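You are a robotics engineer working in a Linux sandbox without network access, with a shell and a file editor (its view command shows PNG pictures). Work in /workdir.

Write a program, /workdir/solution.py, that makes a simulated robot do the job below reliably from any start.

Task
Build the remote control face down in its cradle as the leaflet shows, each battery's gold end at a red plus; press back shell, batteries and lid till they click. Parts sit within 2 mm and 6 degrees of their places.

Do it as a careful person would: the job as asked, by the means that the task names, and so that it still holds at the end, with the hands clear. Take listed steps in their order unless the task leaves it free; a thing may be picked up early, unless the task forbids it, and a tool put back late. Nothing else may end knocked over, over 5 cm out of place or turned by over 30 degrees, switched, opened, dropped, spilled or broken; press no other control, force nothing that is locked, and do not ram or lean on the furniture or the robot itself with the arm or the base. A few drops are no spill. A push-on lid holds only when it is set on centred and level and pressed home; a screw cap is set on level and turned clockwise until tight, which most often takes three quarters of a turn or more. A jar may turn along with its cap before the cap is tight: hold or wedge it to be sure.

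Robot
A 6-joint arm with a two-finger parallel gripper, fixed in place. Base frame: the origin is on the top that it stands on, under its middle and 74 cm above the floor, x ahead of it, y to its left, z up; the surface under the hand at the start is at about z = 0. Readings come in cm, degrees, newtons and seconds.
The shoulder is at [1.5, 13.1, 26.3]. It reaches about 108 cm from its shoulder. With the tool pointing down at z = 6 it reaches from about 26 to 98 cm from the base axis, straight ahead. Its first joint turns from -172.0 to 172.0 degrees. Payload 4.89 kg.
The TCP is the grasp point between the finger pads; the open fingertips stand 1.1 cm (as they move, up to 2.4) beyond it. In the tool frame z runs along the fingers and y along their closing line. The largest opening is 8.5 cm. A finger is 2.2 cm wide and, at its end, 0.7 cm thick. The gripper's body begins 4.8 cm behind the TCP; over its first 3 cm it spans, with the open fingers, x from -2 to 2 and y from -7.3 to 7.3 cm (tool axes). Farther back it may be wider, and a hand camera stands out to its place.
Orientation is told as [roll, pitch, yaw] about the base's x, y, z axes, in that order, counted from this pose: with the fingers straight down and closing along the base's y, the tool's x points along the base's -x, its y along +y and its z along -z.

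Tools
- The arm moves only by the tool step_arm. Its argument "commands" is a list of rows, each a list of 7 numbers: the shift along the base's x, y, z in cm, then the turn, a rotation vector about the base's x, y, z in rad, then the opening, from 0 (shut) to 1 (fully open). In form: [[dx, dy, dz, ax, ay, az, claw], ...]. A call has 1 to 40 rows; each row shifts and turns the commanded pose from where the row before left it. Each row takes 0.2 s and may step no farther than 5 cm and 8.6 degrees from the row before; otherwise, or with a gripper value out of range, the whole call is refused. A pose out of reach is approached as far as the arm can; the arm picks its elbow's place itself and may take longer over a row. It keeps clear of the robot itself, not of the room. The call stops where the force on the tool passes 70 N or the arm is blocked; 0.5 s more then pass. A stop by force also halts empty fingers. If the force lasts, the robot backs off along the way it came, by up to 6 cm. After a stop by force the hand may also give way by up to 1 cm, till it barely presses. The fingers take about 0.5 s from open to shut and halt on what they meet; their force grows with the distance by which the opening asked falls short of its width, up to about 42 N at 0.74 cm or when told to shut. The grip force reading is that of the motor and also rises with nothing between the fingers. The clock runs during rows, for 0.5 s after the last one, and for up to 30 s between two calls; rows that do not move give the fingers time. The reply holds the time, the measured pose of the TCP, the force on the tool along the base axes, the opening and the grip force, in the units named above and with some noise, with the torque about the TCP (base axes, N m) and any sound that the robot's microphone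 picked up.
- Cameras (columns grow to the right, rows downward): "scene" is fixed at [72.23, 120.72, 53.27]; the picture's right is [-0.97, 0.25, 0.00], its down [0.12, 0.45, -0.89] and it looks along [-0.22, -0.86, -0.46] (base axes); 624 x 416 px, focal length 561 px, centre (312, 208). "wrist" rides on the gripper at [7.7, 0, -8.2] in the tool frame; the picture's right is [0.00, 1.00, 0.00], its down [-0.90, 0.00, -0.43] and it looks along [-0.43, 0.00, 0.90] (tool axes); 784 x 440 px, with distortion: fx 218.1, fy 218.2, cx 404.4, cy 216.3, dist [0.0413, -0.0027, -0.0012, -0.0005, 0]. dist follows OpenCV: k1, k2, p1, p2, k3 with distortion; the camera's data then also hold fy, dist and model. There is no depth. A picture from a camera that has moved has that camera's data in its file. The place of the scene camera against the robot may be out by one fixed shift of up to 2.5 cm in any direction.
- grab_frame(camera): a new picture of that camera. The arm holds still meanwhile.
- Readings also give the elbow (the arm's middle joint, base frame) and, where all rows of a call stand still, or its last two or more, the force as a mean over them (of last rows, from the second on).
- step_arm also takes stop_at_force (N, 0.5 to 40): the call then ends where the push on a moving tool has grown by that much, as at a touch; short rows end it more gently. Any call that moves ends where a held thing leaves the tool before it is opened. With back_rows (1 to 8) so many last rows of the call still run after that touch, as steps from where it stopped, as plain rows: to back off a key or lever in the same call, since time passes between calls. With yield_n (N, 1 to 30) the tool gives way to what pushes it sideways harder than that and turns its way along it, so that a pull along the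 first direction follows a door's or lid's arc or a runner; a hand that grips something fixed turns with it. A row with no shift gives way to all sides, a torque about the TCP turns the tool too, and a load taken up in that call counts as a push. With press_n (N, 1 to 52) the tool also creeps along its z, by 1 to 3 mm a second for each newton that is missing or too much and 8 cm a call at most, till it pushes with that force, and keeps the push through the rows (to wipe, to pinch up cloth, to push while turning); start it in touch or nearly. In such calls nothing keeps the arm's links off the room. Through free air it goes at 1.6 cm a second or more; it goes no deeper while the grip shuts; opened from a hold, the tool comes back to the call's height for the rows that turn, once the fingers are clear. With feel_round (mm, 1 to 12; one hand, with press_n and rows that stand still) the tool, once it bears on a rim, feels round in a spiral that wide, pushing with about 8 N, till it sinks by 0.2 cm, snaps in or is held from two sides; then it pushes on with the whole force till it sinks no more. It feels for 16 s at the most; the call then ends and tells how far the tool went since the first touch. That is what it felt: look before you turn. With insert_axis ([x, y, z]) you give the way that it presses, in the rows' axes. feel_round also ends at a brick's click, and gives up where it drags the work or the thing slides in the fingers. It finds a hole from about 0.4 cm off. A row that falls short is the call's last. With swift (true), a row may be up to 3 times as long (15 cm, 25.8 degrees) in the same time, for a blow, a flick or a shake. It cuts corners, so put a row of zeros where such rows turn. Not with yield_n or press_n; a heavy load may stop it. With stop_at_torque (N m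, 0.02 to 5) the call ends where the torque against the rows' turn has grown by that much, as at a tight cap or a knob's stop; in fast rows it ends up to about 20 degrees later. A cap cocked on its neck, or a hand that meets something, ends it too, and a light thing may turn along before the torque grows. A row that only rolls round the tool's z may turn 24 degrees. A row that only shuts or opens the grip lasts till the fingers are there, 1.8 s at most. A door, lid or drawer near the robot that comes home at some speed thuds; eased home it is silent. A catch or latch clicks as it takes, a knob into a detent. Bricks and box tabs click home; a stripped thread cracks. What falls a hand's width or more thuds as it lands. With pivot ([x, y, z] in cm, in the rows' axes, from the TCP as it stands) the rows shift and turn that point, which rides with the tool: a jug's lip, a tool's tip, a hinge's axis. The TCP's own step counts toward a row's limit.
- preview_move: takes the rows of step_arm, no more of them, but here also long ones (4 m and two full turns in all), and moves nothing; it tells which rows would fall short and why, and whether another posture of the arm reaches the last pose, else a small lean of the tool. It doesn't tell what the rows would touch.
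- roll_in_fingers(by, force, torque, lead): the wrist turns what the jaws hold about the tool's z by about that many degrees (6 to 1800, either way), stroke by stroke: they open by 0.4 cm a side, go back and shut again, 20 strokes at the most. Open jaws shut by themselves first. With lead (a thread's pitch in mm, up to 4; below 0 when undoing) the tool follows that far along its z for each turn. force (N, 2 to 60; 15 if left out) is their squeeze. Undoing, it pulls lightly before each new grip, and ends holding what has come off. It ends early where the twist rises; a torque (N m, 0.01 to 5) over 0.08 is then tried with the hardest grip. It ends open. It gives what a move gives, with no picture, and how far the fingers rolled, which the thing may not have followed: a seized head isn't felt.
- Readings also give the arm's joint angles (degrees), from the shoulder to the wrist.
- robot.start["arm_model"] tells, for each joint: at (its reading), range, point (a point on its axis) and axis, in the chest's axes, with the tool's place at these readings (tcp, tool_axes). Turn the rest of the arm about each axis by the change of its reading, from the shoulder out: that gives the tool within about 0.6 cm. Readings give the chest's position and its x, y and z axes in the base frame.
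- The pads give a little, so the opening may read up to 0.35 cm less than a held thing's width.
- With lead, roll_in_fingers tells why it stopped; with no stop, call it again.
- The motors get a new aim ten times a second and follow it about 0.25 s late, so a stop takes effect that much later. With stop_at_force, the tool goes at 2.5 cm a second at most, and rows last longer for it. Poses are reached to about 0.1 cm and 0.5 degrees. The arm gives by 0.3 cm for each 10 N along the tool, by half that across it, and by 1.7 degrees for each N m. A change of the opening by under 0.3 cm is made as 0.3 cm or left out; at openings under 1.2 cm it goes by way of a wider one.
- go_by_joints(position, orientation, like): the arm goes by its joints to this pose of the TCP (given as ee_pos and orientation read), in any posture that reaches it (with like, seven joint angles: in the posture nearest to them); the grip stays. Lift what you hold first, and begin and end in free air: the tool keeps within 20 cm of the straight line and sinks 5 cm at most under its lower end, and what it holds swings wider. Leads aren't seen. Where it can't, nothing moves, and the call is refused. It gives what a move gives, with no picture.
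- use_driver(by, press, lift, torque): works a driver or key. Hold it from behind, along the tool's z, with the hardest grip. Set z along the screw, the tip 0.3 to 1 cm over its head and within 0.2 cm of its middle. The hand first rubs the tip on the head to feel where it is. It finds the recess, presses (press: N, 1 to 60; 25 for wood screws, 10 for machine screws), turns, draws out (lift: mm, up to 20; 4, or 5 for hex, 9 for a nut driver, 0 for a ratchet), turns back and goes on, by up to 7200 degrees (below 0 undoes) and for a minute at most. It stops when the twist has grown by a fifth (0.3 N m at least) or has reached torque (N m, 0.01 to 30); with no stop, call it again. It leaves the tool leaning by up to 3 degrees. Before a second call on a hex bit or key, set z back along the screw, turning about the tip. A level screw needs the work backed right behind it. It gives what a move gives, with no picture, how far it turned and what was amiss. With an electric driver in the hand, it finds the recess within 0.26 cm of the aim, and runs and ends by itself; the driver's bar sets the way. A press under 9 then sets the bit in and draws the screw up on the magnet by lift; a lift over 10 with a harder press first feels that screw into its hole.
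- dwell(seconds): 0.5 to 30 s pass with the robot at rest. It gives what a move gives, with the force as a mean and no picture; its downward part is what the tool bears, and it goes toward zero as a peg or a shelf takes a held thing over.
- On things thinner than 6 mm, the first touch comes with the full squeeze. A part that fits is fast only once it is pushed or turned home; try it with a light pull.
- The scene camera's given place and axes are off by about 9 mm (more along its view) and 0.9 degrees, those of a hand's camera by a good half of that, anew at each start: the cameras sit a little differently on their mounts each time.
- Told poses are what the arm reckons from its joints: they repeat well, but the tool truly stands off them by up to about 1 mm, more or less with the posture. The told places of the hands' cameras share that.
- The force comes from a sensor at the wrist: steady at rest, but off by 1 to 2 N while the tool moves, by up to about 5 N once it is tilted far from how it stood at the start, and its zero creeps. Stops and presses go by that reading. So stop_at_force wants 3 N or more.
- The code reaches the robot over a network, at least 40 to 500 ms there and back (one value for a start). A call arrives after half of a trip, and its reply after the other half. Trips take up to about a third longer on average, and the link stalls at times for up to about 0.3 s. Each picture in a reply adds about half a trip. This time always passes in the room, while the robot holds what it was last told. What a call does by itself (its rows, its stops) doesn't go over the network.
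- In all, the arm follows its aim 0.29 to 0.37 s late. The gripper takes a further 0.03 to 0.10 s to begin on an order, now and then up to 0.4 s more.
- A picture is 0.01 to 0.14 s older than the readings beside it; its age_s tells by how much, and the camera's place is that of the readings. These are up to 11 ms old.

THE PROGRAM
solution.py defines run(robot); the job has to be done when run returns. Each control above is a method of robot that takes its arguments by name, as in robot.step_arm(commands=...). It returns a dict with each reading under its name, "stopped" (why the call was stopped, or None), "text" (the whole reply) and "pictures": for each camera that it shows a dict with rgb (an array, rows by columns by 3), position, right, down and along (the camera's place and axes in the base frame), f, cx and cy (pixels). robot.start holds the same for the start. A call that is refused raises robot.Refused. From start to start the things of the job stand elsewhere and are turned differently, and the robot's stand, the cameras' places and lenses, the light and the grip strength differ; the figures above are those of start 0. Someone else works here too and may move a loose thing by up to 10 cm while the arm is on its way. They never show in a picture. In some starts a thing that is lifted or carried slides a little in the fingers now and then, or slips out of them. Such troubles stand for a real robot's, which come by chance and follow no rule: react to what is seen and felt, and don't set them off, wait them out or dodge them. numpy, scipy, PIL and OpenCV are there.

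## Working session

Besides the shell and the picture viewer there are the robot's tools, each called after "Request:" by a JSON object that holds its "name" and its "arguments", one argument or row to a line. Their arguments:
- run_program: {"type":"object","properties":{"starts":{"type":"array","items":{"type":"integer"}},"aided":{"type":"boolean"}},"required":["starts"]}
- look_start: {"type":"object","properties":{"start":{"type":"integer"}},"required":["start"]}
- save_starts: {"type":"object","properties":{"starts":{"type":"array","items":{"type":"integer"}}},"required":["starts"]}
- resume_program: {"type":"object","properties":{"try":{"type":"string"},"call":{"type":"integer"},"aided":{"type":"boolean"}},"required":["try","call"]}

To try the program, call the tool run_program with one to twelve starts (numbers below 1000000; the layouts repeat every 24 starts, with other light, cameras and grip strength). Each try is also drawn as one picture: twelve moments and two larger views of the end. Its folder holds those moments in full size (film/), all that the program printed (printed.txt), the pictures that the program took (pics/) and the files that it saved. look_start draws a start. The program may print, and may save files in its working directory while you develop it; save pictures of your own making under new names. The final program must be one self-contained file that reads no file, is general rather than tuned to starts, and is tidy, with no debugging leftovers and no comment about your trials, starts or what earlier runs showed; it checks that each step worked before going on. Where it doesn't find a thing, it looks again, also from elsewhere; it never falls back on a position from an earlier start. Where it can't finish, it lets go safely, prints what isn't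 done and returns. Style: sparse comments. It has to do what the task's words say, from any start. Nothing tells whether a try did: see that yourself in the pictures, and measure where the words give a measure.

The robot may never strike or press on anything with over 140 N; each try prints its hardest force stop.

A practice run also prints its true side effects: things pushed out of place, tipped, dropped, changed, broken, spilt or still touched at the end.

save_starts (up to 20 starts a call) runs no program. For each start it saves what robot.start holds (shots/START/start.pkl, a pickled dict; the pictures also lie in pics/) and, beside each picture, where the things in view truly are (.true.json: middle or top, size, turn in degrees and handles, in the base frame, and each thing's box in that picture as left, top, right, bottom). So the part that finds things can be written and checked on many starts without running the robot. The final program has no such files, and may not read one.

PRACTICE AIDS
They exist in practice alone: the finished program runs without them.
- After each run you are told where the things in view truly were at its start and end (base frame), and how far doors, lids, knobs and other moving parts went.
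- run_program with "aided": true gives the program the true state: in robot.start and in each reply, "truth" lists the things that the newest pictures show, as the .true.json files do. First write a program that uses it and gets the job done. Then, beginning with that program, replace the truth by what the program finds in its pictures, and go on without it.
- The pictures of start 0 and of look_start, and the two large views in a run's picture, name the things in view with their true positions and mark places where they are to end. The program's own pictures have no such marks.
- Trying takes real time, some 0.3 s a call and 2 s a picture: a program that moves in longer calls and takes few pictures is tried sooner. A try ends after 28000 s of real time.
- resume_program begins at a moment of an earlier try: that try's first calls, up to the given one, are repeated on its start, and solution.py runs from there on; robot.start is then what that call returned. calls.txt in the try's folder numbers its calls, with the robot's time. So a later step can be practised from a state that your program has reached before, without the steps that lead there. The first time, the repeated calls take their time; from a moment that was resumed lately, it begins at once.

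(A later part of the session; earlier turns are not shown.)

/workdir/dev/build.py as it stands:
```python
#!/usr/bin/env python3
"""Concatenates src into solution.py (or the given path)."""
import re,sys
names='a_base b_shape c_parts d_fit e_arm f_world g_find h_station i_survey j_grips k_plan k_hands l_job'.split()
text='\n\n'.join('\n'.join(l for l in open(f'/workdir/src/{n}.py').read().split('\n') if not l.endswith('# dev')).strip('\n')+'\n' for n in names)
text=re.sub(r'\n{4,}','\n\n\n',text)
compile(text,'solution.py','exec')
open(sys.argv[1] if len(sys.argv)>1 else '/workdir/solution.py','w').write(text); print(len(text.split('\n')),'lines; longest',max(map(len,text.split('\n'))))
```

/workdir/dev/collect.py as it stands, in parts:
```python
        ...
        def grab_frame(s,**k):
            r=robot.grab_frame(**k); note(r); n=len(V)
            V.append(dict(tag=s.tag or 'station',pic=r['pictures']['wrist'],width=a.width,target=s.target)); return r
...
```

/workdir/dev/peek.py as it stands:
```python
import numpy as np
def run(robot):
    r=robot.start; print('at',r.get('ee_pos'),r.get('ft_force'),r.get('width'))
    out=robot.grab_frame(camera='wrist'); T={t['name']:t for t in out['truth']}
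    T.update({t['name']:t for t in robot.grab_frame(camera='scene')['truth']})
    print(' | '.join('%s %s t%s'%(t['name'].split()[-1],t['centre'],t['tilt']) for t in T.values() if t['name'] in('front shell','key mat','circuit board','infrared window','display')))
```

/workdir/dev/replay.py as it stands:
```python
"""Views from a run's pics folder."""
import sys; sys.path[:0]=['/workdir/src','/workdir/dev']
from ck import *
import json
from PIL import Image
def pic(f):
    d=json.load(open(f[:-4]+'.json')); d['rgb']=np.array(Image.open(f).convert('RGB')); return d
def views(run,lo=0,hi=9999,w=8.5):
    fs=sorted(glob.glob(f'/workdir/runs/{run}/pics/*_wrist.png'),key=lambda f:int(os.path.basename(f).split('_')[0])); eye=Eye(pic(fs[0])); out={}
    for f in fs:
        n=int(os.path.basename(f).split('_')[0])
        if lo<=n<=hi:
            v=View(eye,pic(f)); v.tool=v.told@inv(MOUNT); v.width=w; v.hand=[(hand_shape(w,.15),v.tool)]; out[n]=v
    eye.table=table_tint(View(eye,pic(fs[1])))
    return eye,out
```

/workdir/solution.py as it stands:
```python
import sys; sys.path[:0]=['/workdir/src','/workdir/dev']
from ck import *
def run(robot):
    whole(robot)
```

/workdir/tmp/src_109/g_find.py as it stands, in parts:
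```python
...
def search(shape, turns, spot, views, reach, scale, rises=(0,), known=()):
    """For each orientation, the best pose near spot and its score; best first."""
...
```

```bash
cd /workdir; sed -n 452,474p runs/112_start295/texts.txt | cut -c1-210; python3 - <<'E'
import glob,re,numpy as np
for kind in (0,1):
  out=[]
  for f in sorted(glob.glob('runs/*/log.txt')):
    n=int(f[5:8])
    if n<79: continue
    t=open(f).read()
    m=re.search(r'checkpoint back_shell.*?(?=plus|\Z)',t,re.S)
    if not m or 'AUDIT' not in t: continue
    s=m[0]; a=re.findall(r'^touch (\S+)\n(?:heard snap\n)?press (\d+) (\S+)',s,re.M)
    if a and ('!stuck' in s)==kind: out.append((float(a[0][0]),f[5:-8],a[0][2],'SUNK' if re.search(r'mat \S+ \S+ z1\.[56]',t) else ''))
  out.sort(); print(kind,len(out),np.percentile([o[0] for o in out],(5,25,50,75,95)),out[-8:],[o for o in out if o[3]])
E
```

```text
452 step_arm  ["joints allow a turn about the tool's z of"]
453 step_arm  ["joints allow a turn about the tool's z of"]
454 step_arm  ["joints allow a turn about the tool's z of"]
455 grab_frame taken ['taken']
456 step_arm  ["joints allow a turn about the tool's z of"]
457 step_arm stopped in row 7: the force on the tool changed by as much as was asked; the commanded pose now lies on the row's line, as far along as the tool got ["joints allow a turn about the tool's z of", 's
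458 step_arm the tool went since the first touch: [-0.1, -0.09, -0.06] | stopped in row 2: it sank and bears again, or is held from two sides; the commanded pose is now the measured one ["joints allow a turn ab
459 step_arm  ["joints allow a turn about the tool's z of"]
460 step_arm  ["joints allow a turn about the tool's z of"]
461 step_arm  ["joints allow a turn about the tool's z of"]
462 step_arm  ["joints allow a turn about the tool's z of"]
463 step_arm  ["joints allow a turn about the tool's z of"]
464 grab_frame taken ['taken']
465 step_arm  ["joints allow a turn about the tool's z of"]
466 grab_frame taken ['taken']
467 step_arm  ["joints allow a turn about the tool's z of"]
468 grab_frame taken ['taken']
469 step_arm  ["joints allow a turn about the tool's z of"]
470 step_arm  ["joints allow a turn about the tool's z of"]
471 step_arm stopped in row 8: the force on the tool changed by as much as was asked; the commanded pose now lies on the row's line, as far along as the tool got ["joints allow a turn about the tool's z of", 's
472 step_arm heard: snap ["joints allow a turn about the tool's z of", 'heard']
473 step_arm  ["joints allow a turn about the tool's z of"]
474 step_arm  ["joints allow a turn about the tool's z of"]
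0 70 [0.09   0.11   0.12   0.1375 0.15  ] [(0.14, '102_start235', '-.06', ''), (0.15, '079_start163', '.07', 'SUNK'), (0.15, '098_start207', '.01', ''), (0.15, '098_start208', '.02', ''), (0.15, '098_start210', '-.07', ''), (0.16, '108_start276', '.07', ''), (0.17, '079_start160', '-.03', ''), (0.17, '087_start176', '.06', '')] [(0.15, '079_start163', '.07', 'SUNK')]
1 35 [0.087 0.12  0.13  0.14  0.16 ] [(0.15, '087_start180', '-.03', ''), (0.15, '102_start220', '.05', ''), (0.15, '108_start283', '.05', ''), (0.15, '112_start288', '-.03', ''), (0.16, '079_start172', '-.06', ''), (0.16, '102_start238', '-.05', ''), (0.16, '112_start290', '.05', ''), (0.23, '112_start295', '.04', 'SUNK')] [(0.23, '112_start295', '.04', 'SUNK')]
```

```bash
cd /workdir; cp dev/peek.py solution.py
```

```text
(no output)
```

Request:
{"name": "resume_program", "arguments": {
  "try": "112_start295",
  "call": 457,
  "aided": true
}}

```text
start 295: the program ran to its end; ended at 829 s after 2 calls; force stops 0; side effects: rc back is still touched; picture: runs/113_start295/film.png
truly, at the start (base frame, cm): front shell middle [57.3, 24.2, 2.2], turned 127.0 degrees; display frame middle [71.7, 31.5, 1.7], turned -138.0 degrees; display middle [66.4, 36.8, 1.7], turned -133.0 degrees; key mat middle [30.4, 23.7, 0.4], turned -46.0 degrees; temperature rocker middle [43.6, 36.5, 0.4], turned -42.0 degrees; power key middle [45.3, 44.0, 0.4], turned -99.0 degrees; infrared window middle [46.8, -0.9, 0.6], turned 45.0 degrees; circuit board middle [46.1, 9.5, 2.1], turned -137.0 degrees; back shell middle [84.2, 43.9, 0.8], turned -55.0 degrees; black battery middle [36.3, 12.1, 1.3], turned -61.0 degrees; black battery middle [37.6, -8.9, 0.5], turned -38.0 degrees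; battery lid middle [40.9, 0.3, 1.7], turned -135.0 degrees
truly, at the end (base frame, cm): front shell middle [52.3, 19.8, 2.2], turned -135.0 degrees; circuit board middle [53.6, 18.5, 2.7], turned -135.0 degrees; back shell middle [52.3, 19.8, 3.3], turned -135.0 degrees; black battery middle [36.3, 12.1, 1.3], turned -61.0 degrees; black battery middle [37.6, -8.9, 0.5], turned -38.0 degrees; battery lid middle [40.9, 0.3, 1.7], turned -135.0 degrees; parts board middle [64.1, 31.7, 0.8], turned -135.0 degrees; parts board middle [40.4, 8.0, 0.8], turned -135.0 degrees; remote control leaflet middle [63.7, -3.6, 13.3], turned -140.0 degrees; clogged filter middle [25.7, -5.2, 0.8], turned -45.0 degrees
at [52.3, 19.88, 5.19] [-0.8, 0.7, 0.6] 5.47
shell [52.3, 19.8, 2.2] t0 | display [55.8, 16.3, 2.1] t0 | mat [52.3, 19.9, 1.8] t0 | window [57.8, 14.4, 2.4] t4 | board [53.6, 18.5, 2.7] t0
```

Request:
{"name": "resume_program", "arguments": {
  "try": "112_start295",
  "call": 458,
  "aided": true
}}

```text
start 295: the program ran to its end; ended at 838 s after 2 calls; force stops 0; side effects: rc back is still touched; picture: runs/114_start295/film.png
truly, at the start (base frame, cm): front shell middle [57.3, 24.2, 2.2], turned 127.0 degrees; display frame middle [71.7, 31.5, 1.7], turned -138.0 degrees; display middle [66.4, 36.8, 1.7], turned -133.0 degrees; key mat middle [30.4, 23.7, 0.4], turned -46.0 degrees; temperature rocker middle [43.6, 36.5, 0.4], turned -42.0 degrees; power key middle [45.3, 44.0, 0.4], turned -99.0 degrees; infrared window middle [46.8, -0.9, 0.6], turned 45.0 degrees; circuit board middle [46.1, 9.5, 2.1], turned -137.0 degrees; back shell middle [84.2, 43.9, 0.8], turned -55.0 degrees; black battery middle [36.3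, 12.1, 1.3], turned -61.0 degrees; black battery middle [37.6, -8.9, 0.5], turned -38.0 degrees; battery lid middle [40.9, 0.3, 1.7], turned -135.0 degrees
truly, at the end (base frame, cm): front shell middle [52.2, 19.8, 2.3], turned -135.0 degrees; back shell middle [52.2, 19.8, 3.2], turned -135.0 degrees; black battery middle [36.3, 12.1, 1.3], turned -61.0 degrees; black battery middle [37.6, -8.9, 0.5], turned -38.0 degrees; battery lid middle [40.9, 0.3, 1.7], turned -135.0 degrees; parts board middle [40.4, 8.0, 0.8], turned -135.0 degrees; parts board middle [64.1, 31.7, 0.8], turned -135.0 degrees; remote control leaflet middle [63.7, -3.6, 13.3], turned -140.0 degrees; clogged filter middle [25.7, -5.2, 0.8], turned -45.0 degrees
at [52.2, 19.8, 5.11] [0.7, 1.0, 1.0] 5.53
shell [52.2, 19.8, 2.3] t0 | board [53.5, 18.6, 2.8] t0
```

```bash
cd /workdir; cat > solution.py <<'E'
import numpy as np, time
def run(robot):
    w=5.2/8.5; t0=robot.start['time_s']; T0=time.time()
    def z():
        T={t['name']:t for t in robot.grab_frame(camera='wrist')['truth']}
        return T['front shell']['centre'] if 'front shell' in T else None
    zs=[]
    for k in range(60):
        r=robot.step_arm(commands=[[0,0,0,0,0,0,w]]*2,press_n=8,feel_round=3)
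        a=np.linspace(0,2*np.pi*4,37); p=.2*np.c_[np.cos(a)-1,np.sin(a)]+np.outer(np.minimum(a,1),(.2,0)); p=np.vstack([p,[0,0]])
        r=robot.step_arm(commands=[[float(d[0]),float(d[1]),0,0,0,0,w] for d in np.diff(p,axis=0)],press_n=8)
        zs.append(r['ee_pos'][2])
        d=np.array([52.25,19.85])-r['ee_pos'][:2]
        robot.step_arm(commands=[[float(d[0]),float(d[1]),0,0,0,0,w]])
        if k%4==3 or k and zs[-1]-zs[-2]>.07:
            c=z()
            if c and c[2]>2.25: print('SUNK',k,c); break
    print(round(r['time_s']-t0),'s',round(time.time()-T0),zs[::3],r['ft_force'],r['width'])
E
```

```text
(no output)
```

Request:
{"name": "resume_program", "arguments": {
  "try": "112_start295",
  "call": 457,
  "aided": true
}}

```text
start 295: the program ran to its end; ended at 1476 s after 130 calls; force stops 1, the hardest at 70 N; side effects: rc front is still touched; rc back is still touched; picture: runs/115_start295/film.png
truly, at the start (base frame, cm): front shell middle [57.3, 24.2, 2.2], turned 127.0 degrees; display frame middle [71.7, 31.5, 1.7], turned -138.0 degrees; display middle [66.4, 36.8, 1.7], turned -133.0 degrees; key mat middle [30.4, 23.7, 0.4], turned -46.0 degrees; temperature rocker middle [43.6, 36.5, 0.4], turned -42.0 degrees; power key middle [45.3, 44.0, 0.4], turned -99.0 degrees; infrared window middle [46.8, -0.9, 0.6], turned 45.0 degrees; circuit board middle [46.1, 9.5, 2.1], turned -137.0 degrees; back shell middle [84.2, 43.9, 0.8], turned -55.0 degrees; black battery middle [36.3, 12.1, 1.3], turned -61.0 degrees; black battery middle [37.6, -8.9, 0.5], turned -38.0 degrees; battery lid middle [40.9, 0.3, 1.7], turned -135.0 degrees
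truly, at the end (base frame, cm): front shell middle [52.2, 19.9, 2.3], turned -135.0 degrees; back shell middle [52.2, 19.8, 3.3], turned -134.0 degrees; black battery middle [36.3, 12.1, 1.3], turned -61.0 degrees; battery lid middle [40.9, 0.3, 1.7], turned -135.0 degrees; parts board middle [40.4, 8.0, 0.8], turned -135.0 degrees; parts board middle [64.1, 31.7, 0.8], turned -135.0 degrees; remote control leaflet middle [63.7, -3.6, 13.3], turned -140.0 degrees; clogged filter middle [25.7, -5.2, 0.8], turned -45.0 degrees
SUNK 39 [52.2, 19.9, 2.3]
646 s 1600 [4.7, 4.68, 4.66, 4.68, 4.63, 4.64, 4.63, 4.58, 4.52, 4.52, 4.46, 4.45, 4.41, 4.3] [-2.6, -2.3, 6.7] 5.76
```

```bash
cd /workdir; python3 dev/build.py; cp solution.py tmp/solution_116.py; rm -rf tmp/src_116; cp -r src tmp/src_116; diff tmp/solution_107.py solution.py; python3 -m pyflakes solution.py 2>/dev/null | head; grep -n "open(\|pickle\|truth\|log(\|snap(\|DEBUG\|# dev" solution.py; wc -l solution.py; awk 'length>130' solution.py | wc -l
```

```text
2069 lines; longest 128
1245a1246,1250
> def is_flush(shape, P):
>     """On its back, the lid lies too close to the ground to be pinched off it."""
>     return shape is LID and tilt_of(P) > 174
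> 
> 
1272c1277
<     if askew > 0.4 or depth < 0.19 or wedge > 0.2:
---
>     if askew > 0.4 or depth < (0.4 if is_flush(shape, P) else 0.19) or wedge > 0.2:
1493a1499
>                 price += np.inf if part.shape is LID and tilt > 85 else 0
1523a1530,1543
>     def ways_to_edge(self, part, relief):
>         """Straight ways after which the lid still lies firmly, but so far over an edge that it can be turned over."""
>         body, firm, ways = apply(part.pose, LID.points()), part.middle + np.c_[disc(0.55, n=8), np.zeros(8)], []
>         level = body[:, 2].min()
>         for heading in disc(1, n=48):
>             steps = np.outer(np.arange(0.5, 20, 0.2), np.r_[heading, 0])[:, None]
>             smooth = (relief.under(body + steps, 0).max(1) < level + 0.3) & (relief.under(firm + steps, 0).min(1) > level - 0.3)
>             for way, in steps[np.logical_and.accumulate(smooth)][-1:]:
>                 P = pose(way) @ part.pose
>                 grips = pinches(LID, P, relief) if relief.under(body + way, 0).min() < level - 0.4 else []
>                 costs = [g.cost + self.approach(P @ g.pose, g.width, relief)[1] for g in grips if tilt_of(g.pose) > 40]
>                 ways.append((np.linalg.norm(way) / 5 + min(costs, default=np.inf), way))
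>         return sorted(ways, key=lambda way: way[0])
> 
1529c1549,1550
<         for price, way in self.ways_out(part, relief)[:40]:
---
>         for price, way in (self.ways_to_edge if is_flush(part.shape, part.pose) else self.ways_out)(part, relief)[:40]:
>             low = relief.under(part.middle + way, 0) + (part.shape.middle - part.shape.low)[2]
1535c1556
<                     sink = max(apply(T, tips)[:, 2].min() - (part.shape.middle - part.shape.low)[2], 0)
---
>                     sink = max(apply(T, tips)[:, 2].min() - low, 0)
2010a2032
>                 print(f'Trying again: {trouble}.')
789:    return cv2.transform(np.log(np.maximum(image, 0) + 6), OPPONENT)
806:    return 3 * np.log1p(total(d * d) / 5) + np.float32(np.log(bright * hue * hue))
1178:    return np.log(reverse / as_is)
2068 solution.py
0
```

Request:
{"name": "run_program", "arguments": {
  "starts": [299,300,301,302,303,304,305,306,307,308,309,310]
}}

```text
start 299: the program ran to its end; ended at 1254 s after 682 calls; force stops 0; side effects: none; picture: runs/116_start299/film.png
truly, at the start (base frame, cm): front shell middle [75.4, 54.0, 2.2], turned -56.0 degrees; display frame middle [76.4, 32.7, 1.7], turned -135.0 degrees; display middle [70.8, 37.7, 1.7], turned -130.0 degrees; key mat middle [41.9, 17.1, 1.2], turned -136.0 degrees; temperature rocker middle [62.8, 43.5, 0.4], turned 136.0 degrees; power key middle [84.8, 44.7, 0.4], turned 14.0 degrees; infrared window middle [47.8, -5.6, 0.6], turned -3.0 degrees; circuit board middle [48.7, 10.1, 2.1], turned -138.0 degrees; back shell middle [69.3, 55.6, 0.8], turned -101.0 degrees; black battery middle [44.1, 28.0, 0.5], turned -168.0 degrees; black battery middle [22.8, 17.1, 0.5], turned 149.0 degrees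; battery lid middle [43.4, 1.0, 1.7], turned -136.0 degrees; parts board middle [42.9, 8.6, 0.8], turned -136.0 degrees; clogged filter middle [29.3, -1.7, 0.8], turned -45.0 degrees; remote control leaflet middle [74.0, -0.8, 13.3], turned -128.0 degrees; black thumb nut middle [19.4, -9.5, 5.0], turned -135.0 degrees
truly, at the end (base frame, cm): front shell middle [55.8, 23.4, 2.2], turned -135.0 degrees; back shell middle [55.8, 23.4, 3.0], turned -135.0 degrees; battery lid middle [52.6, 26.6, 3.7], turned -135.0 degrees; parts board middle [68.8, 32.5, 0.8], turned -132.0 degrees; parts board middle [42.9, 8.6, 0.8], turned -136.0 degrees; remote control leaflet middle [74.0, -0.8, 13.3], turned -128.0 degrees; clogged filter middle [29.3, -1.7, 0.8], turned -45.0 degrees
The remote control is built.

start 300: the program ran to its end; ended at 1013 s after 649 calls; force stops 0; side effects: none; picture: runs/116_start300/film.png
truly, at the start (base frame, cm): front shell middle [40.4, 28.7, 0.6], turned 97.0 degrees; display frame middle [75.2, 28.0, 1.7], turned -138.0 degrees; display middle [69.9, 33.3, 1.7], turned -133.0 degrees; key mat middle [45.5, 16.5, 1.2], turned -20.0 degrees; temperature rocker middle [88.0, 30.4, 0.4], turned -176.0 degrees; power key middle [52.8, 12.1, 0.4], turned 34.0 degrees; infrared window middle [41.4, 23.7, 0.6], turned 87.0 degrees; circuit board middle [49.7, 6.0, 2.1], turned -137.0 degrees; back shell middle [72.8, 52.1, 0.8], turned 101.0 degrees; black battery middle [34.0, 4.6, 1.3], turned -31.0 degrees; black battery middle [30.9, -1.9, 0.5], turned -171.0 degrees; battery lid middle [44.5, -3.2, 1.7], turned -135.0 degrees; parts board middle [43.9, 4.4, 0.8], turned -135.0 degrees; clogged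 filter middle [29.3, -8.8, 0.8], turned -45.0 degrees; remote control leaflet middle [79.4, 0.1, 13.3], turned -121.0 degrees; filter cassette leaflet middle [34.1, -45.5, 13.3], turned -135.0 degrees
truly, at the end (base frame, cm): front shell middle [55.8, 16.3, 2.2], turned -135.0 degrees; back shell middle [55.8, 16.3, 3.0], turned -135.0 degrees; battery lid middle [52.7, 19.5, 3.7], turned -135.0 degrees; parts board middle [43.9, 4.5, 0.8], turned -135.0 degrees; parts board middle [67.7, 28.2, 0.8], turned -135.0 degrees; remote control leaflet middle [79.4, 0.1, 13.3], turned -121.0 degrees; clogged filter middle [29.3, -8.8, 0.8], turned -45.0 degrees
The remote control is built.

start 301: the program ran to its end; ended at 1019 s after 620 calls; force stops 0; side effects: none; picture: runs/116_start301/film.png
truly, at the start (base frame, cm): front shell middle [60.0, 25.2, 2.1], turned 39.0 degrees; display frame middle [75.2, 25.5, 1.7], turned -140.0 degrees; display middle [70.1, 30.9, 1.7], turned -135.0 degrees; key mat middle [38.9, 25.4, 0.4], turned 171.0 degrees; temperature rocker middle [79.8, 22.6, 0.7], turned 135.0 degrees; power key middle [61.8, 41.3, 0.4], turned 31.0 degrees; infrared window middle [42.4, 0.0, 1.4], turned -79.0 degrees; circuit board middle [55.3, 2.8, 2.1], turned -135.0 degrees; back shell middle [75.9, 46.0, 0.8], turned 10.0 degrees; black battery middle [34.1, 15.8, 0.5], turned 141.0 degrees; black battery middle [44.7, -15.3, 0.5], turned -75.0 degrees; battery lid middle [50.4, -6.5, 1.7], turned -133.0 degrees; parts board middle [67.7, 25.9, 0.8], turned -137.0 degrees; parts board middle [49.6, 1.1, 0.8], turned -133.0 degrees
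truly, at the end (base frame, cm): front shell middle [55.9, 16.3, 2.2], turned -135.0 degrees; back shell middle [55.9, 16.3, 3.0], turned -135.0 degrees; battery lid middle [52.7, 19.5, 3.7], turned -135.0 degrees; parts board middle [67.7, 25.9, 0.8], turned -137.0 degrees; parts board middle [49.6, 1.1, 0.8], turned -133.0 degrees; remote control leaflet middle [73.1, -7.5, 13.3], turned -134.0 degrees; clogged filter middle [29.3, -8.8, 0.8], turned -45.0 degrees
The remote control is built.

start 302: the program ran to its end; ended at 1019 s after 636 calls; force stops 0; side effects: none; picture: runs/116_start302/film.png
truly, at the start (base frame, cm): front shell middle [61.3, 25.6, 2.1], turned -29.0 degrees; display frame middle [78.8, 31.5, 1.7], turned -138.0 degrees; display middle [73.5, 36.8, 1.7], turned -133.0 degrees; key mat middle [36.4, 17.9, 0.9], turned -159.0 degrees; temperature rocker middle [48.7, 31.7, 0.4], turned 33.0 degrees; power key middle [64.4, 53.6, 0.4], turned 83.0 degrees; infrared window middle [28.8, 16.9, 0.6], turned -3.0 degrees; circuit board middle [50.5, 10.8, 2.1], turned -141.0 degrees; back shell middle [85.3, 44.0, 0.8], turned -135.0 degrees; black battery middle [46.3, 9.8, 1.3], turned -178.0 degrees; black battery middle [46.4, -10.1, 0.5], turned 49.0 degrees; battery lid middle [44.7, 2.1, 1.7], turned -139.0 degrees
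truly, at the end (base frame, cm): front shell middle [59.4, 19.9, 2.2], turned -135.0 degrees; back shell middle [59.4, 19.9, 3.0], turned -135.0 degrees; battery lid middle [56.2, 23.0, 3.7], turned -135.0 degrees; parts board middle [71.2, 31.7, 0.8], turned -135.0 degrees; parts board middle [44.7, 9.7, 0.8], turned -139.0 degrees; remote control leaflet middle [79.7, 0.1, 13.3], turned -145.0 degrees; clogged filter middle [32.8, -5.2, 0.8], turned -45.0 degrees
Trying again: the key mat has moved.
The remote control is built.

start 303: the program ran to its end; ended at 964 s after 543 calls; force stops 0; side effects: none; picture: runs/116_start303/film.png
truly, at the start (base frame, cm): front shell middle [74.0, 46.8, 1.4], turned -103.0 degrees; display frame middle [82.6, 34.7, 1.7], turned -137.0 degrees; display middle [77.2, 39.9, 1.7], turned -132.0 degrees; key mat middle [43.1, 35.6, 0.4], turned -32.0 degrees; temperature rocker middle [68.1, 30.3, 1.2], turned 145.0 degrees; power key middle [52.5, 33.7, 0.4], turned -9.0 degrees; infrared window middle [44.0, -0.5, 0.6], turned -84.0 degrees; circuit board middle [57.2, 11.2, 2.1], turned -141.0 degrees; back shell middle [77.0, 60.8, 0.8], turned 3.0 degrees; black battery middle [46.2, 9.8, 1.3], turned -145.0 degrees; black battery middle [32.6, 10.1, 0.5], turned 0.0 degrees; battery lid middle [51.4, 2.4, 1.7], turned -139.0 degrees; parts board middle [51.4, 10.1, 0.8], turned -139.0 degrees; clogged filter middle [36.3, -1.7, 0.8], turned -45.0 degrees; black thumb nut middle [26.4, -9.5, 5.0], turned -135.0 degrees
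truly, at the end (base frame, cm): front shell middle [62.9, 23.4, 2.2], turned -135.0 degrees; back shell middle [62.9, 23.4, 3.0], turned -135.0 degrees; battery lid middle [59.7, 26.6, 3.7], turned -135.0 degrees; parts board middle [75.0, 34.7, 0.8], turned -134.0 degrees; parts board middle [51.4, 10.1, 0.8], turned -139.0 degrees; remote control leaflet middle [85.3, 3.8, 13.3], turned -127.0 degrees; clogged filter middle [36.3, -1.7, 0.8], turned -45.0 degrees
The remote control is built.

start 304: the program ran to its end; ended at 1062 s after 643 calls; force stops 0; side effects: none; picture: runs/116_start304/film.png
truly, at the start (base frame, cm): front shell middle [43.2, 14.5, 1.4], turned 135.0 degrees; display frame middle [82.9, 33.6, 1.7], turned -134.0 degrees; display middle [77.3, 38.6, 1.7], turned -129.0 degrees; key mat middle [38.6, 21.2, 0.4], turned 100.0 degrees; temperature rocker middle [93.5, 34.9, 0.4], turned 71.0 degrees; power key middle [71.6, 57.4, 0.4], turned -157.0 degrees; infrared window middle [45.4, -3.4, 0.6], turned -25.0 degrees; circuit board middle [57.5, 13.1, 2.1], turned -140.0 degrees; back shell middle [87.7, 51.2, 0.8], turned -67.0 degrees; black battery middle [48.7, 9.3, 1.3], turned -11.0 degrees; black battery middle [31.1, 25.4, 0.5], turned -160.0 degrees; battery lid middle [51.9, 4.2, 1.7], turned -138.0 degrees; parts board middle [51.7, 11.8, 0.8], turned -138.0 degrees
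truly, at the end (base frame, cm): front shell middle [62.9, 23.4, 2.2], turned -135.0 degrees; back shell middle [62.9, 23.4, 3.0], turned -135.0 degrees; battery lid middle [59.7, 26.6, 3.7], turned -135.0 degrees; parts board middle [51.7, 11.8, 0.8], turned -138.0 degrees; parts board middle [75.4, 33.4, 0.8], turned -131.0 degrees; remote control leaflet middle [87.9, 6.9, 13.3], turned -136.0 degrees; clogged filter middle [36.3, -1.7, 0.8], turned -45.0 degrees
Trying again: the second battery has moved.
The remote control is built.

start 305: the program ran to its end; ended at 939 s after 569 calls; force stops 0; side effects: none; picture: runs/116_start305/film.png
truly, at the start (base frame, cm): front shell middle [80.9, 57.8, 0.6], turned 114.0 degrees; display frame middle [78.9, 38.3, 1.7], turned -134.0 degrees; display middle [73.3, 43.3, 1.7], turned -129.0 degrees; key mat middle [43.0, 36.3, 0.4], turned 17.0 degrees; temperature rocker middle [57.0, 46.0, 0.4], turned 68.0 degrees; power key middle [72.9, 34.3, 1.2], turned 137.0 degrees; infrared window middle [69.4, 21.1, 0.6], turned 98.0 degrees; circuit board middle [51.5, 13.3, 2.1], turned -128.0 degrees; back shell middle [85.8, 47.3, 0.8], turned -119.0 degrees; black battery middle [41.8, 26.5, 0.5], turned 157.0 degrees; black battery middle [34.4, 33.1, 0.5], turned -101.0 degrees; battery lid middle [47.7, 3.5, 1.7], turned -126.0 degrees; parts board middle [71.4, 38.1, 0.8], turned -131.0 degrees; parts board middle [46.0, 10.9, 0.8], turned -126.0 degrees
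truly, at the end (base frame, cm): front shell middle [59.4, 26.9, 2.2], turned -135.0 degrees; back shell middle [59.4, 26.9, 3.0], turned -135.0 degrees; battery lid middle [56.2, 30.1, 3.7], turned -135.0 degrees; parts board middle [71.4, 38.1, 0.8], turned -131.0 degrees; parts board middle [46.0, 10.9, 0.8], turned -126.0 degrees; remote control leaflet middle [75.2, 7.6, 13.3], turned -135.0 degrees; clogged filter middle [32.8, 1.8, 0.8], turned -45.0 degrees
The remote control is built.

start 306: the program ran to its end; ended at 1001 s after 607 calls; force stops 0; side effects: none; picture: runs/116_start306/film.png
truly, at the start (base frame, cm): front shell middle [56.4, 29.9, 1.6], turned 84.0 degrees; display frame middle [71.7, 24.5, 1.7], turned -138.0 degrees; display middle [66.4, 29.8, 1.7], turned -133.0 degrees; key mat middle [40.4, 25.2, 0.4], turned -17.0 degrees; temperature rocker middle [59.2, 39.6, 0.4], turned -6.0 degrees; power key middle [72.0, 44.6, 0.4], turned -175.0 degrees; infrared window middle [27.1, 19.2, 0.4], turned -103.0 degrees; circuit board middle [38.0, 9.4, 2.1], turned -122.0 degrees; back shell middle [84.1, 37.3, 0.8], turned -79.0 degrees; black battery middle [38.1, 3.1, 1.3], turned -96.0 degrees; black battery middle [38.1, -14.5, 0.5], turned -176.0 degrees; battery lid middle [35.4, -0.8, 1.7], turned -120.0 degrees
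truly, at the end (base frame, cm): front shell middle [52.3, 12.8, 2.2], turned -135.0 degrees; back shell middle [52.3, 12.8, 3.0], turned -135.0 degrees; battery lid middle [49.1, 16.0, 3.7], turned -135.0 degrees; parts board middle [64.1, 24.7, 0.8], turned -135.0 degrees; parts board middle [32.8, 6.4, 0.8], turned -120.0 degrees; remote control leaflet middle [68.5, -11.9, 13.3], turned -142.0 degrees; clogged filter middle [25.7, -12.3, 0.8], turned -45.0 degrees
The remote control is built.

start 307: the program ran to its end; ended at 1031 s after 645 calls; force stops 0; side effects: none; picture: runs/116_start307/film.png
truly, at the start (base frame, cm): front shell middle [73.0, 42.6, 0.6], turned 128.0 degrees; display frame middle [70.6, 25.4, 1.7], turned -136.0 degrees; display middle [65.1, 30.5, 1.7], turned -131.0 degrees; key mat middle [42.9, 34.5, 0.4], turned 141.0 degrees; temperature rocker middle [49.3, 24.4, 0.7], turned -136.0 degrees; power key middle [60.7, 24.6, 1.2], turned 125.0 degrees; infrared window middle [38.4, 20.2, 0.6], turned -101.0 degrees; circuit board middle [46.1, 2.4, 2.1], turned -137.0 degrees; back shell middle [83.2, 27.9, 0.8], turned -139.0 degrees; black battery middle [30.5, -7.4, 0.5], turned -138.0 degrees; black battery middle [27.3, 15.0, 0.5], turned -173.0 degrees; battery lid middle [40.9, -6.7, 1.7], turned -135.0 degrees; parts board middle [40.4, 0.9, 0.8], turned -135.0 degrees; parts board middle [63.0, 25.3, 0.8], turned -133.0 degrees; remote control leaflet middle [64.7, -14.7, 13.3], turned -126.0 degrees
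truly, at the end (base frame, cm): front shell middle [52.3, 12.8, 2.2], turned -135.0 degrees; back shell middle [52.3, 12.8, 3.0], turned -135.0 degrees; battery lid middle [49.1, 16.0, 3.7], turned -135.0 degrees; parts board middle [63.0, 25.3, 0.8], turned -133.0 degrees; parts board middle [40.4, 0.9, 0.8], turned -135.0 degrees; remote control leaflet middle [64.7, -14.7, 13.3], turned -126.0 degrees; clogged filter middle [25.7, -12.3, 0.8], turned -45.0 degrees
The remote control is built.

start 308: the program ran to its end; ended at 1424 s after 680 calls; force stops 0; side effects: none; picture: runs/116_start308/film.png
truly, at the start (base frame, cm): front shell middle [85.1, 51.4, 1.8], turned 141.0 degrees; display frame middle [72.4, 36.9, 1.7], turned -137.0 degrees; display middle [67.0, 42.0, 1.7], turned -132.0 degrees; key mat middle [25.4, 20.6, 0.4], turned -146.0 degrees; temperature rocker middle [31.8, 28.5, 0.4], turned -42.0 degrees; power key middle [45.7, 42.9, 0.4], turned -43.0 degrees; infrared window middle [49.5, 7.1, 0.6], turned 86.0 degrees; circuit board middle [46.1, 16.6, 2.1], turned -137.0 degrees; back shell middle [81.9, 45.7, 0.8], turned -144.0 degrees; black battery middle [34.0, 27.4, 0.5], turned 134.0 degrees; black battery middle [29.7, 11.5, 1.1], turned 171.0 degrees; battery lid middle [40.9, 7.4, 1.7], turned -135.0 degrees; parts board middle [40.4, 15.1, 0.8], turned -135.0 degrees; parts board middle [64.9, 36.9, 0.8], turned -134.0 degrees; remote control leaflet middle [65.2, 5.0, 13.3], turned -135.0 degrees; clogged filter middle [25.7, 1.8, 0.8], turned -45.0 degrees
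truly, at the end (base frame, cm): front shell middle [52.3, 27.0, 2.2], turned -135.0 degrees; back shell middle [52.3, 27.0, 3.0], turned -135.0 degrees; battery lid middle [49.1, 30.1, 3.7], turned -135.0 degrees; parts board middle [64.9, 36.9, 0.8], turned -134.0 degrees; parts board middle [40.4, 15.0, 0.8], turned -135.0 degrees; remote control leaflet middle [65.2, 5.0, 13.3], turned -135.0 degrees; clogged filter middle [25.7, 1.8, 0.8], turned -45.0 degrees
Trying again: the first battery has slipped out.
Trying again: the second battery has slipped out.
The remote control is built.

start 309: the program ran to its end; ended at 1072 s after 613 calls; force stops 0; side effects: none; picture: runs/116_start309/film.png
truly, at the start (base frame, cm): front shell middle [99.2, -13.5, 1.5], turned 113.0 degrees; display frame middle [78.0, -33.4, 1.7], turned 177.0 degrees; display middle [78.0, -25.9, 1.7], turned -178.0 degrees; key mat middle [67.9, -9.7, 0.4], turned -149.0 degrees; temperature rocker middle [88.7, -43.6, 0.4], turned 139.0 degrees; power key middle [61.3, -39.7, 0.4], turned 20.0 degrees; infrared window middle [25.0, -20.8, 0.6], turned 124.0 degrees; circuit board middle [44.8, -25.3, 2.1], turned 179.0 degrees; back shell middle [89.5, -13.5, 0.8], turned 2.0 degrees; black battery middle [35.3, -17.5, 1.3], turned -120.0 degrees; black battery middle [28.9, -25.7, 1.0], turned 107.0 degrees; battery lid middle [34.7, -28.2, 1.7], turned -179.0 degrees; clogged filter middle [19.5, -26.9, 0.8], turned -90.0 degrees; parts board middle [39.6, -22.3, 0.8], turned -179.0 degrees; remote control leaflet middle [46.3, -53.2, 13.3], turned -178.0 degrees; black thumb nut middle [7.0, -25.4, 5.0], turned -180.0 degrees
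truly, at the end (base frame, cm): front shell middle [56.0, -27.9, 2.2], turned 180.0 degrees; back shell middle [56.0, -27.9, 3.0], turned 180.0 degrees; battery lid middle [56.0, -23.4, 3.7], turned 180.0 degrees; parts board middle [39.6, -22.3, 0.8], turned -179.0 degrees; parts board middle [72.8, -27.9, 0.8], turned -180.0 degrees; remote control leaflet middle [46.3, -53.2, 13.3], turned -178.0 degrees; clogged filter middle [19.5, -26.9, 0.8], turned -90.0 degrees
The remote control is built.

start 310: the program ran to its end; ended at 1111 s after 662 calls; force stops 0; side effects: none; picture: runs/116_start310/film.png
truly, at the start (base frame, cm): front shell middle [88.6, 45.2, 2.2], turned 41.0 degrees; display frame middle [79.1, 26.6, 1.7], turned -132.0 degrees; display middle [73.2, 31.3, 1.7], turned -127.0 degrees; key mat middle [45.9, 33.5, 0.4], turned -3.0 degrees; temperature rocker middle [61.6, 53.4, 0.4], turned 71.0 degrees; power key middle [61.1, 6.6, 0.4], turned -46.0 degrees; infrared window middle [41.8, -7.1, 1.4], turned -67.0 degrees; circuit board middle [52.7, 2.0, 2.1], turned -137.0 degrees; back shell middle [90.9, 37.9, 0.8], turned -1.0 degrees; black battery middle [44.3, -0.9, 1.5], turned -135.0 degrees; black battery middle [25.9, 13.2, 0.5], turned 61.0 degrees; battery lid middle [47.6, -7.2, 1.7], turned -135.0 degrees
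truly, at the end (base frame, cm): front shell middle [55.8, 16.3, 2.2], turned -135.0 degrees; back shell middle [55.8, 16.3, 3.0], turned -135.0 degrees; battery lid middle [52.6, 19.5, 3.7], turned -134.0 degrees; parts board middle [47.0, 0.4, 0.8], turned -135.0 degrees; parts board middle [71.5, 26.0, 0.8], turned -129.0 degrees; remote control leaflet middle [75.6, -1.9, 13.3], turned -134.0 degrees; clogged filter middle [29.3, -8.8, 0.8], turned -45.0 degrees
The remote control is built.
```

```bash
cd /workdir; cat dev/inside.py; export OMP_NUM_THREADS=1; python3 dev/inside.py 116 299:55.8,23.4,-135 300:55.8,16.3,-135 301:55.9,16.3,-135 302:59.4,19.9,-135 303:62.9,23.4,-135 304:62.9,23.4,-135; cp tmp/s.png tmp/s1.png; python3 dev/inside.py 116 305:59.4,26.9,-135 306:52.3,12.8,-135 307:52.3,12.8,-135 308:52.3,27.0,-135 309:56.0,-27.9,180 310:55.8,16.3,-135; cp tmp/s.png tmp/s2.png
```

```text
"""inside.py RUN start:x,y,yaw ... -> tmp/s.png: the inside before the board, the board, the batteries."""
import sys; sys.path[:0]=['/workdir/dev']
from replay import *
run=sys.argv[1]; tiles=[]; K=20
for arg in sys.argv[2:]:
    S,p=arg.split(':'); x,y,yaw=map(float,p.split(','))
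    eye,V=views(f'{run}_start{S}'); C=flat(x,y,0,yaw); ks=list(V)
    st=[k for k in ks[1:] if V[k].told[2,3]<30][:5]; vs=[V[k] for k in st]
    c=reconcile(eye,C,vs); calibrate(eye,[(CRADLE,flat(*c[:2,3],0,yaw_of(c)))],vs,zooms=(.3,.6),doubt=1e-4)
    F=C@flat(0,0,1.6)
    def crop(v,z,y0=-8.75,y1=8.75,k=K):
        gx,gy=np.meshgrid(np.arange(-3.25*K,3.25*K)/k,np.arange(y1*k,y0*k,-1)/k); pts=apply(F,np.dstack([gx,gy,0*gx+z]))
        im,ok=v.sample(*v.project(pts)); return im*ok[...,None],(ok&v.clear_of_hand(pts)).mean()
    near=[k for k in ks if np.linalg.norm(V[k].lens[:2,3]-F[:2,3])<22 and V[k].lens[2,3]<26]
    def frac(k,z,paint,y0,y1):
        im,ok=crop(V[k],z,y0,y1); t=tints(im)-eye.table
        return (np.argmin([misfit(t,p) for p in (paint,'white','black','slate','table','wood','grey')],0)==0).mean(),ok
    green={k:frac(k,.78,'green',-3,6) for k in near}; gs=[k for k in near if green[k][0]>.3 and green[k][1]>.5]
    gold={k:frac(k,1.2,'gold',-7,-2) for k in near if k>gs[-1]}
    def merit(k,z,y0,y1): return crop(V[k],z,y0,y1)[1]**3/np.linalg.norm(V[k].lens[:3,3]-apply(F,(0,(y0+y1)/2,0)))**.5*(V[k].lens[2,3]/np.linalg.norm(V[k].lens[:3,3]-apply(F,(0,(y0+y1)/2,0))))
    first=[k for k in near if green[k][0]>.1 and k>near[8]][0]
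    ruby=[k for k in near if k<first][-7:]
    a=max(ruby[-4:],key=lambda k:merit(k,.5,-3,8.7)); b=max(gs,key=lambda k:merit(k,.78,-4,8.7))
    def both(k):
        im,ok=crop(V[k],1.2,-7,-2); t=tints(im)-eye.table; g=np.argmin([misfit(t,p) for p in ('gold','white','black','slate','table','grey','red')],0)==0
        return min(g[:,38:65].mean(),g[:,65:92].mean())*ok
    d=max(gold,key=both)
    bay=crop(V[d],1.2,-8.85,-.1,40)[0]
    t=np.clip(np.hstack([crop(V[a],.45)[0],crop(V[b],.78)[0],bay[:350]]),0,255).astype(np.uint8).copy()
    cv2.putText(t,S,(3,345),0,.6,(255,0,255),2); tiles.append(t); print(S,a,b,d,twist_of(eye.fix)[:3].round(1),flush=True)
while len(tiles)%4: tiles.append(0*tiles[0])
Image.fromarray(np.vstack([np.hstack(tiles[i:i+4]) for i in range(0,len(tiles),4)])).save('tmp/s.png')
299 467 491 679 [-0.1  0.4 -0.9]
300 475 495 644 [0.  0.3 1.1]
301 451 485 617 [ 0.5 -0.3  0.6]
302 472 502 632 [-0.5  0.2  1. ]
303 389 421 544 [ 0.5 -0.1 -0.9]
304 447 480 641 [ 0.5  0.6 -1. ]
305 427 447 570 [-0.1  0.4  1.5]
306 448 478 610 [-0.1  0.3 -0.9]
307 438 459 643 [ 0.2  0.1 -0.3]
308 423 448 689 [-0.1  0.1 -0.3]
309 454 481 607 [-0.1  0.1 -0.5]
310 425 454 661 [-0.3  0.1 -0.6]
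```

View /workdir/tmp/s1.png

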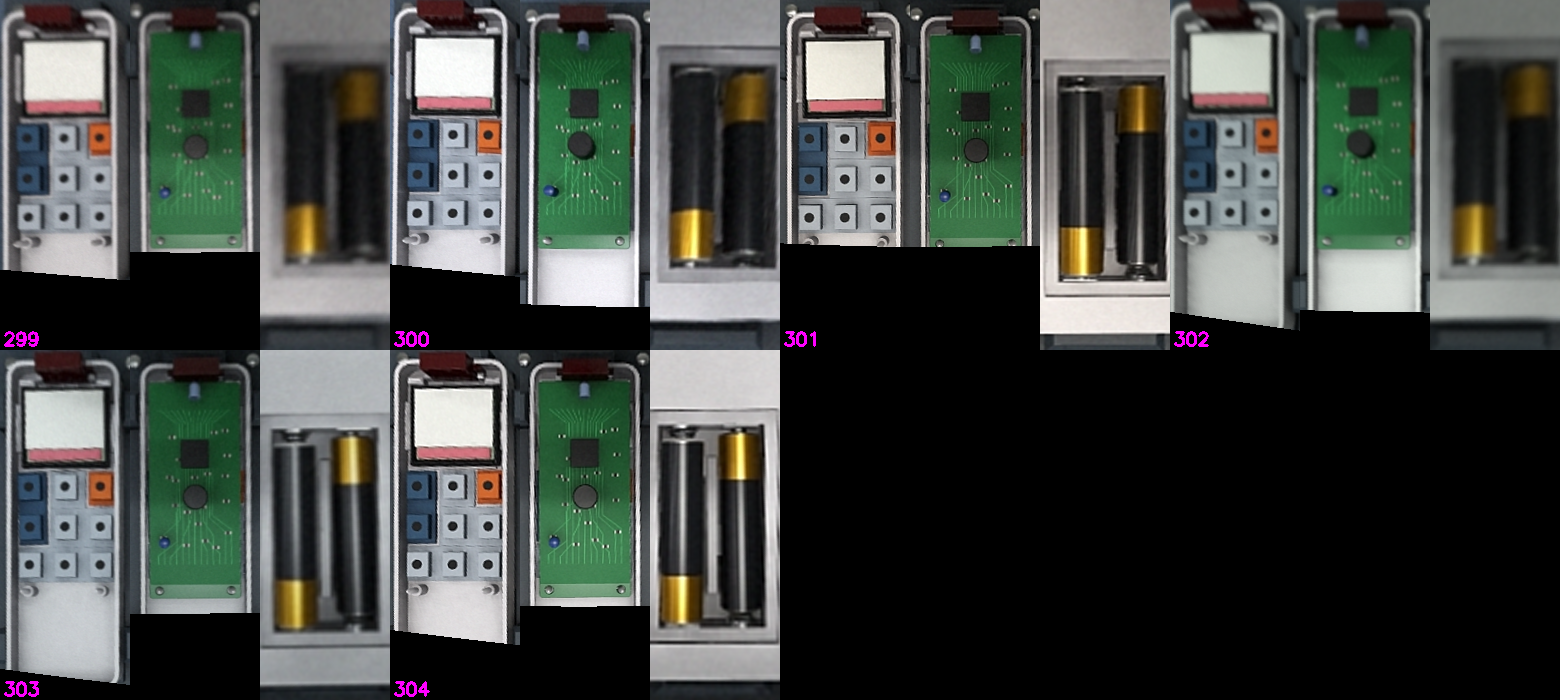

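View /workdir/tmp/s2.png

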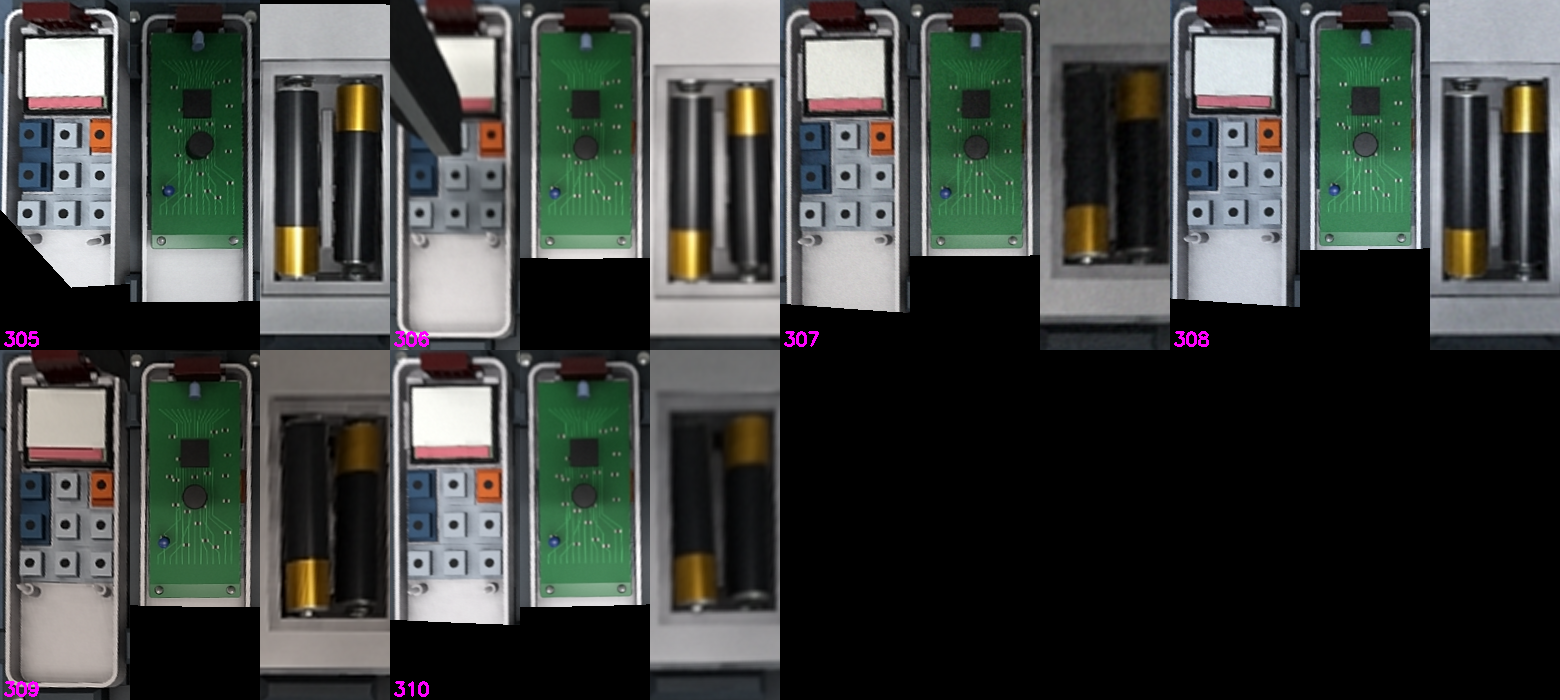

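```bash
cd /workdir; cat > solution.py <<'E'
import numpy as np
WANT={'display frame':(0,5),'display':(0,5),'temperature rocker':(-1.767,.963),'power key':(1.767,1.941),'key mat':(0,0),'infrared window':(0,7.715),'circuit board':(0,1.79)}
def run(robot):
    T={t['name']:t for c in ('scene','wrist') for t in robot.grab_frame(camera=c)['truth']}
    f=T['front shell']; a=np.radians(f['yaw']); R=np.array([[np.cos(a),np.sin(a)],[-np.sin(a),np.cos(a)]])
    print(' | '.join('%s %.1f %.1f z%.1f y%.0f t%d'%(n.split()[-1],*(R@np.subtract(T[n]['centre'],f['centre'])[:2]-w),T[n]['centre'][2],(T[n]['yaw']-f['yaw']+180)%360-180,T[n]['tilt']) for n,w in WANT.items() if n in T))
E
```

```text
(no output)
```

Request:
{"name": "resume_program", "arguments": {
  "try": "116_start301",
  "call": 485,
  "aided": true
}}

```text
start 301: the program ran to its end; ended at 818 s after 2 calls; force stops 0; side effects: none; picture: runs/117_start301/film.png
truly, at the start (base frame, cm): front shell middle [60.0, 25.2, 2.1], turned 39.0 degrees; display frame middle [75.2, 25.5, 1.7], turned -140.0 degrees; display middle [70.1, 30.9, 1.7], turned -135.0 degrees; key mat middle [38.9, 25.4, 0.4], turned 171.0 degrees; temperature rocker middle [79.8, 22.6, 0.7], turned 135.0 degrees; power key middle [61.8, 41.3, 0.4], turned 31.0 degrees; infrared window middle [42.4, 0.0, 1.4], turned -79.0 degrees; circuit board middle [55.3, 2.8, 2.1], turned -135.0 degrees; back shell middle [75.9, 46.0, 0.8], turned 10.0 degrees; black battery middle [34.1, 15.8, 0.5], turned 141.0 degrees; black battery middle [44.7, -15.3, 0.5], turned -75.0 degrees; battery lid middle [50.4, -6.5, 1.7], turned -133.0 degrees; parts board middle [67.7, 25.9, 0.8], turned -137.0 degrees; parts board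 middle [49.6, 1.1, 0.8], turned -133.0 degrees
truly, at the end (base frame, cm): front shell middle [55.8, 16.3, 2.2], turned -135.0 degrees; back shell middle [55.8, 16.3, 3.1], turned -135.0 degrees; black battery middle [34.1, 15.8, 0.5], turned 141.0 degrees; black battery middle [44.7, -15.3, 0.5], turned -75.0 degrees; battery lid middle [50.4, -6.5, 1.7], turned -133.0 degrees; parts board middle [67.7, 25.9, 0.8], turned -137.0 degrees; parts board middle [49.6, 1.1, 0.8], turned -133.0 degrees; remote control leaflet middle [73.1, -7.5, 13.3], turned -134.0 degrees; clogged filter middle [29.3, -8.8, 0.8], turned -45.0 degrees
```

Request:
{"name": "resume_program", "arguments": {
  "try": "116_start302",
  "call": 502,
  "aided": true
}}

```text
start 302: the program ran to its end; ended at 821 s after 2 calls; force stops 0; side effects: none; picture: runs/118_start302/film.png
truly, at the start (base frame, cm): front shell middle [61.3, 25.6, 2.1], turned -29.0 degrees; display frame middle [78.8, 31.5, 1.7], turned -138.0 degrees; display middle [73.5, 36.8, 1.7], turned -133.0 degrees; key mat middle [36.4, 17.9, 0.9], turned -159.0 degrees; temperature rocker middle [48.7, 31.7, 0.4], turned 33.0 degrees; power key middle [64.4, 53.6, 0.4], turned 83.0 degrees; infrared window middle [28.8, 16.9, 0.6], turned -3.0 degrees; circuit board middle [50.5, 10.8, 2.1], turned -141.0 degrees; back shell middle [85.3, 44.0, 0.8], turned -135.0 degrees; black battery middle [46.3, 9.8, 1.3], turned -178.0 degrees; black battery middle [46.4, -10.1, 0.5], turned 49.0 degrees; battery lid middle [44.7, 2.1, 1.7], turned -139.0 degrees
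truly, at the end (base frame, cm): front shell middle [59.3, 19.9, 2.2], turned -135.0 degrees; back shell middle [59.4, 19.9, 3.1], turned -135.0 degrees; black battery middle [46.3, 9.8, 1.3], turned -178.0 degrees; black battery middle [46.4, -10.1, 0.5], turned 49.0 degrees; battery lid middle [44.7, 2.1, 1.7], turned -139.0 degrees; parts board middle [71.2, 31.7, 0.8], turned -135.0 degrees; remote control leaflet middle [79.7, 0.1, 13.3], turned -145.0 degrees; parts board middle [44.7, 9.7, 0.8], turned -139.0 degrees; clogged filter middle [32.8, -5.2, 0.8], turned -45.0 degrees
```

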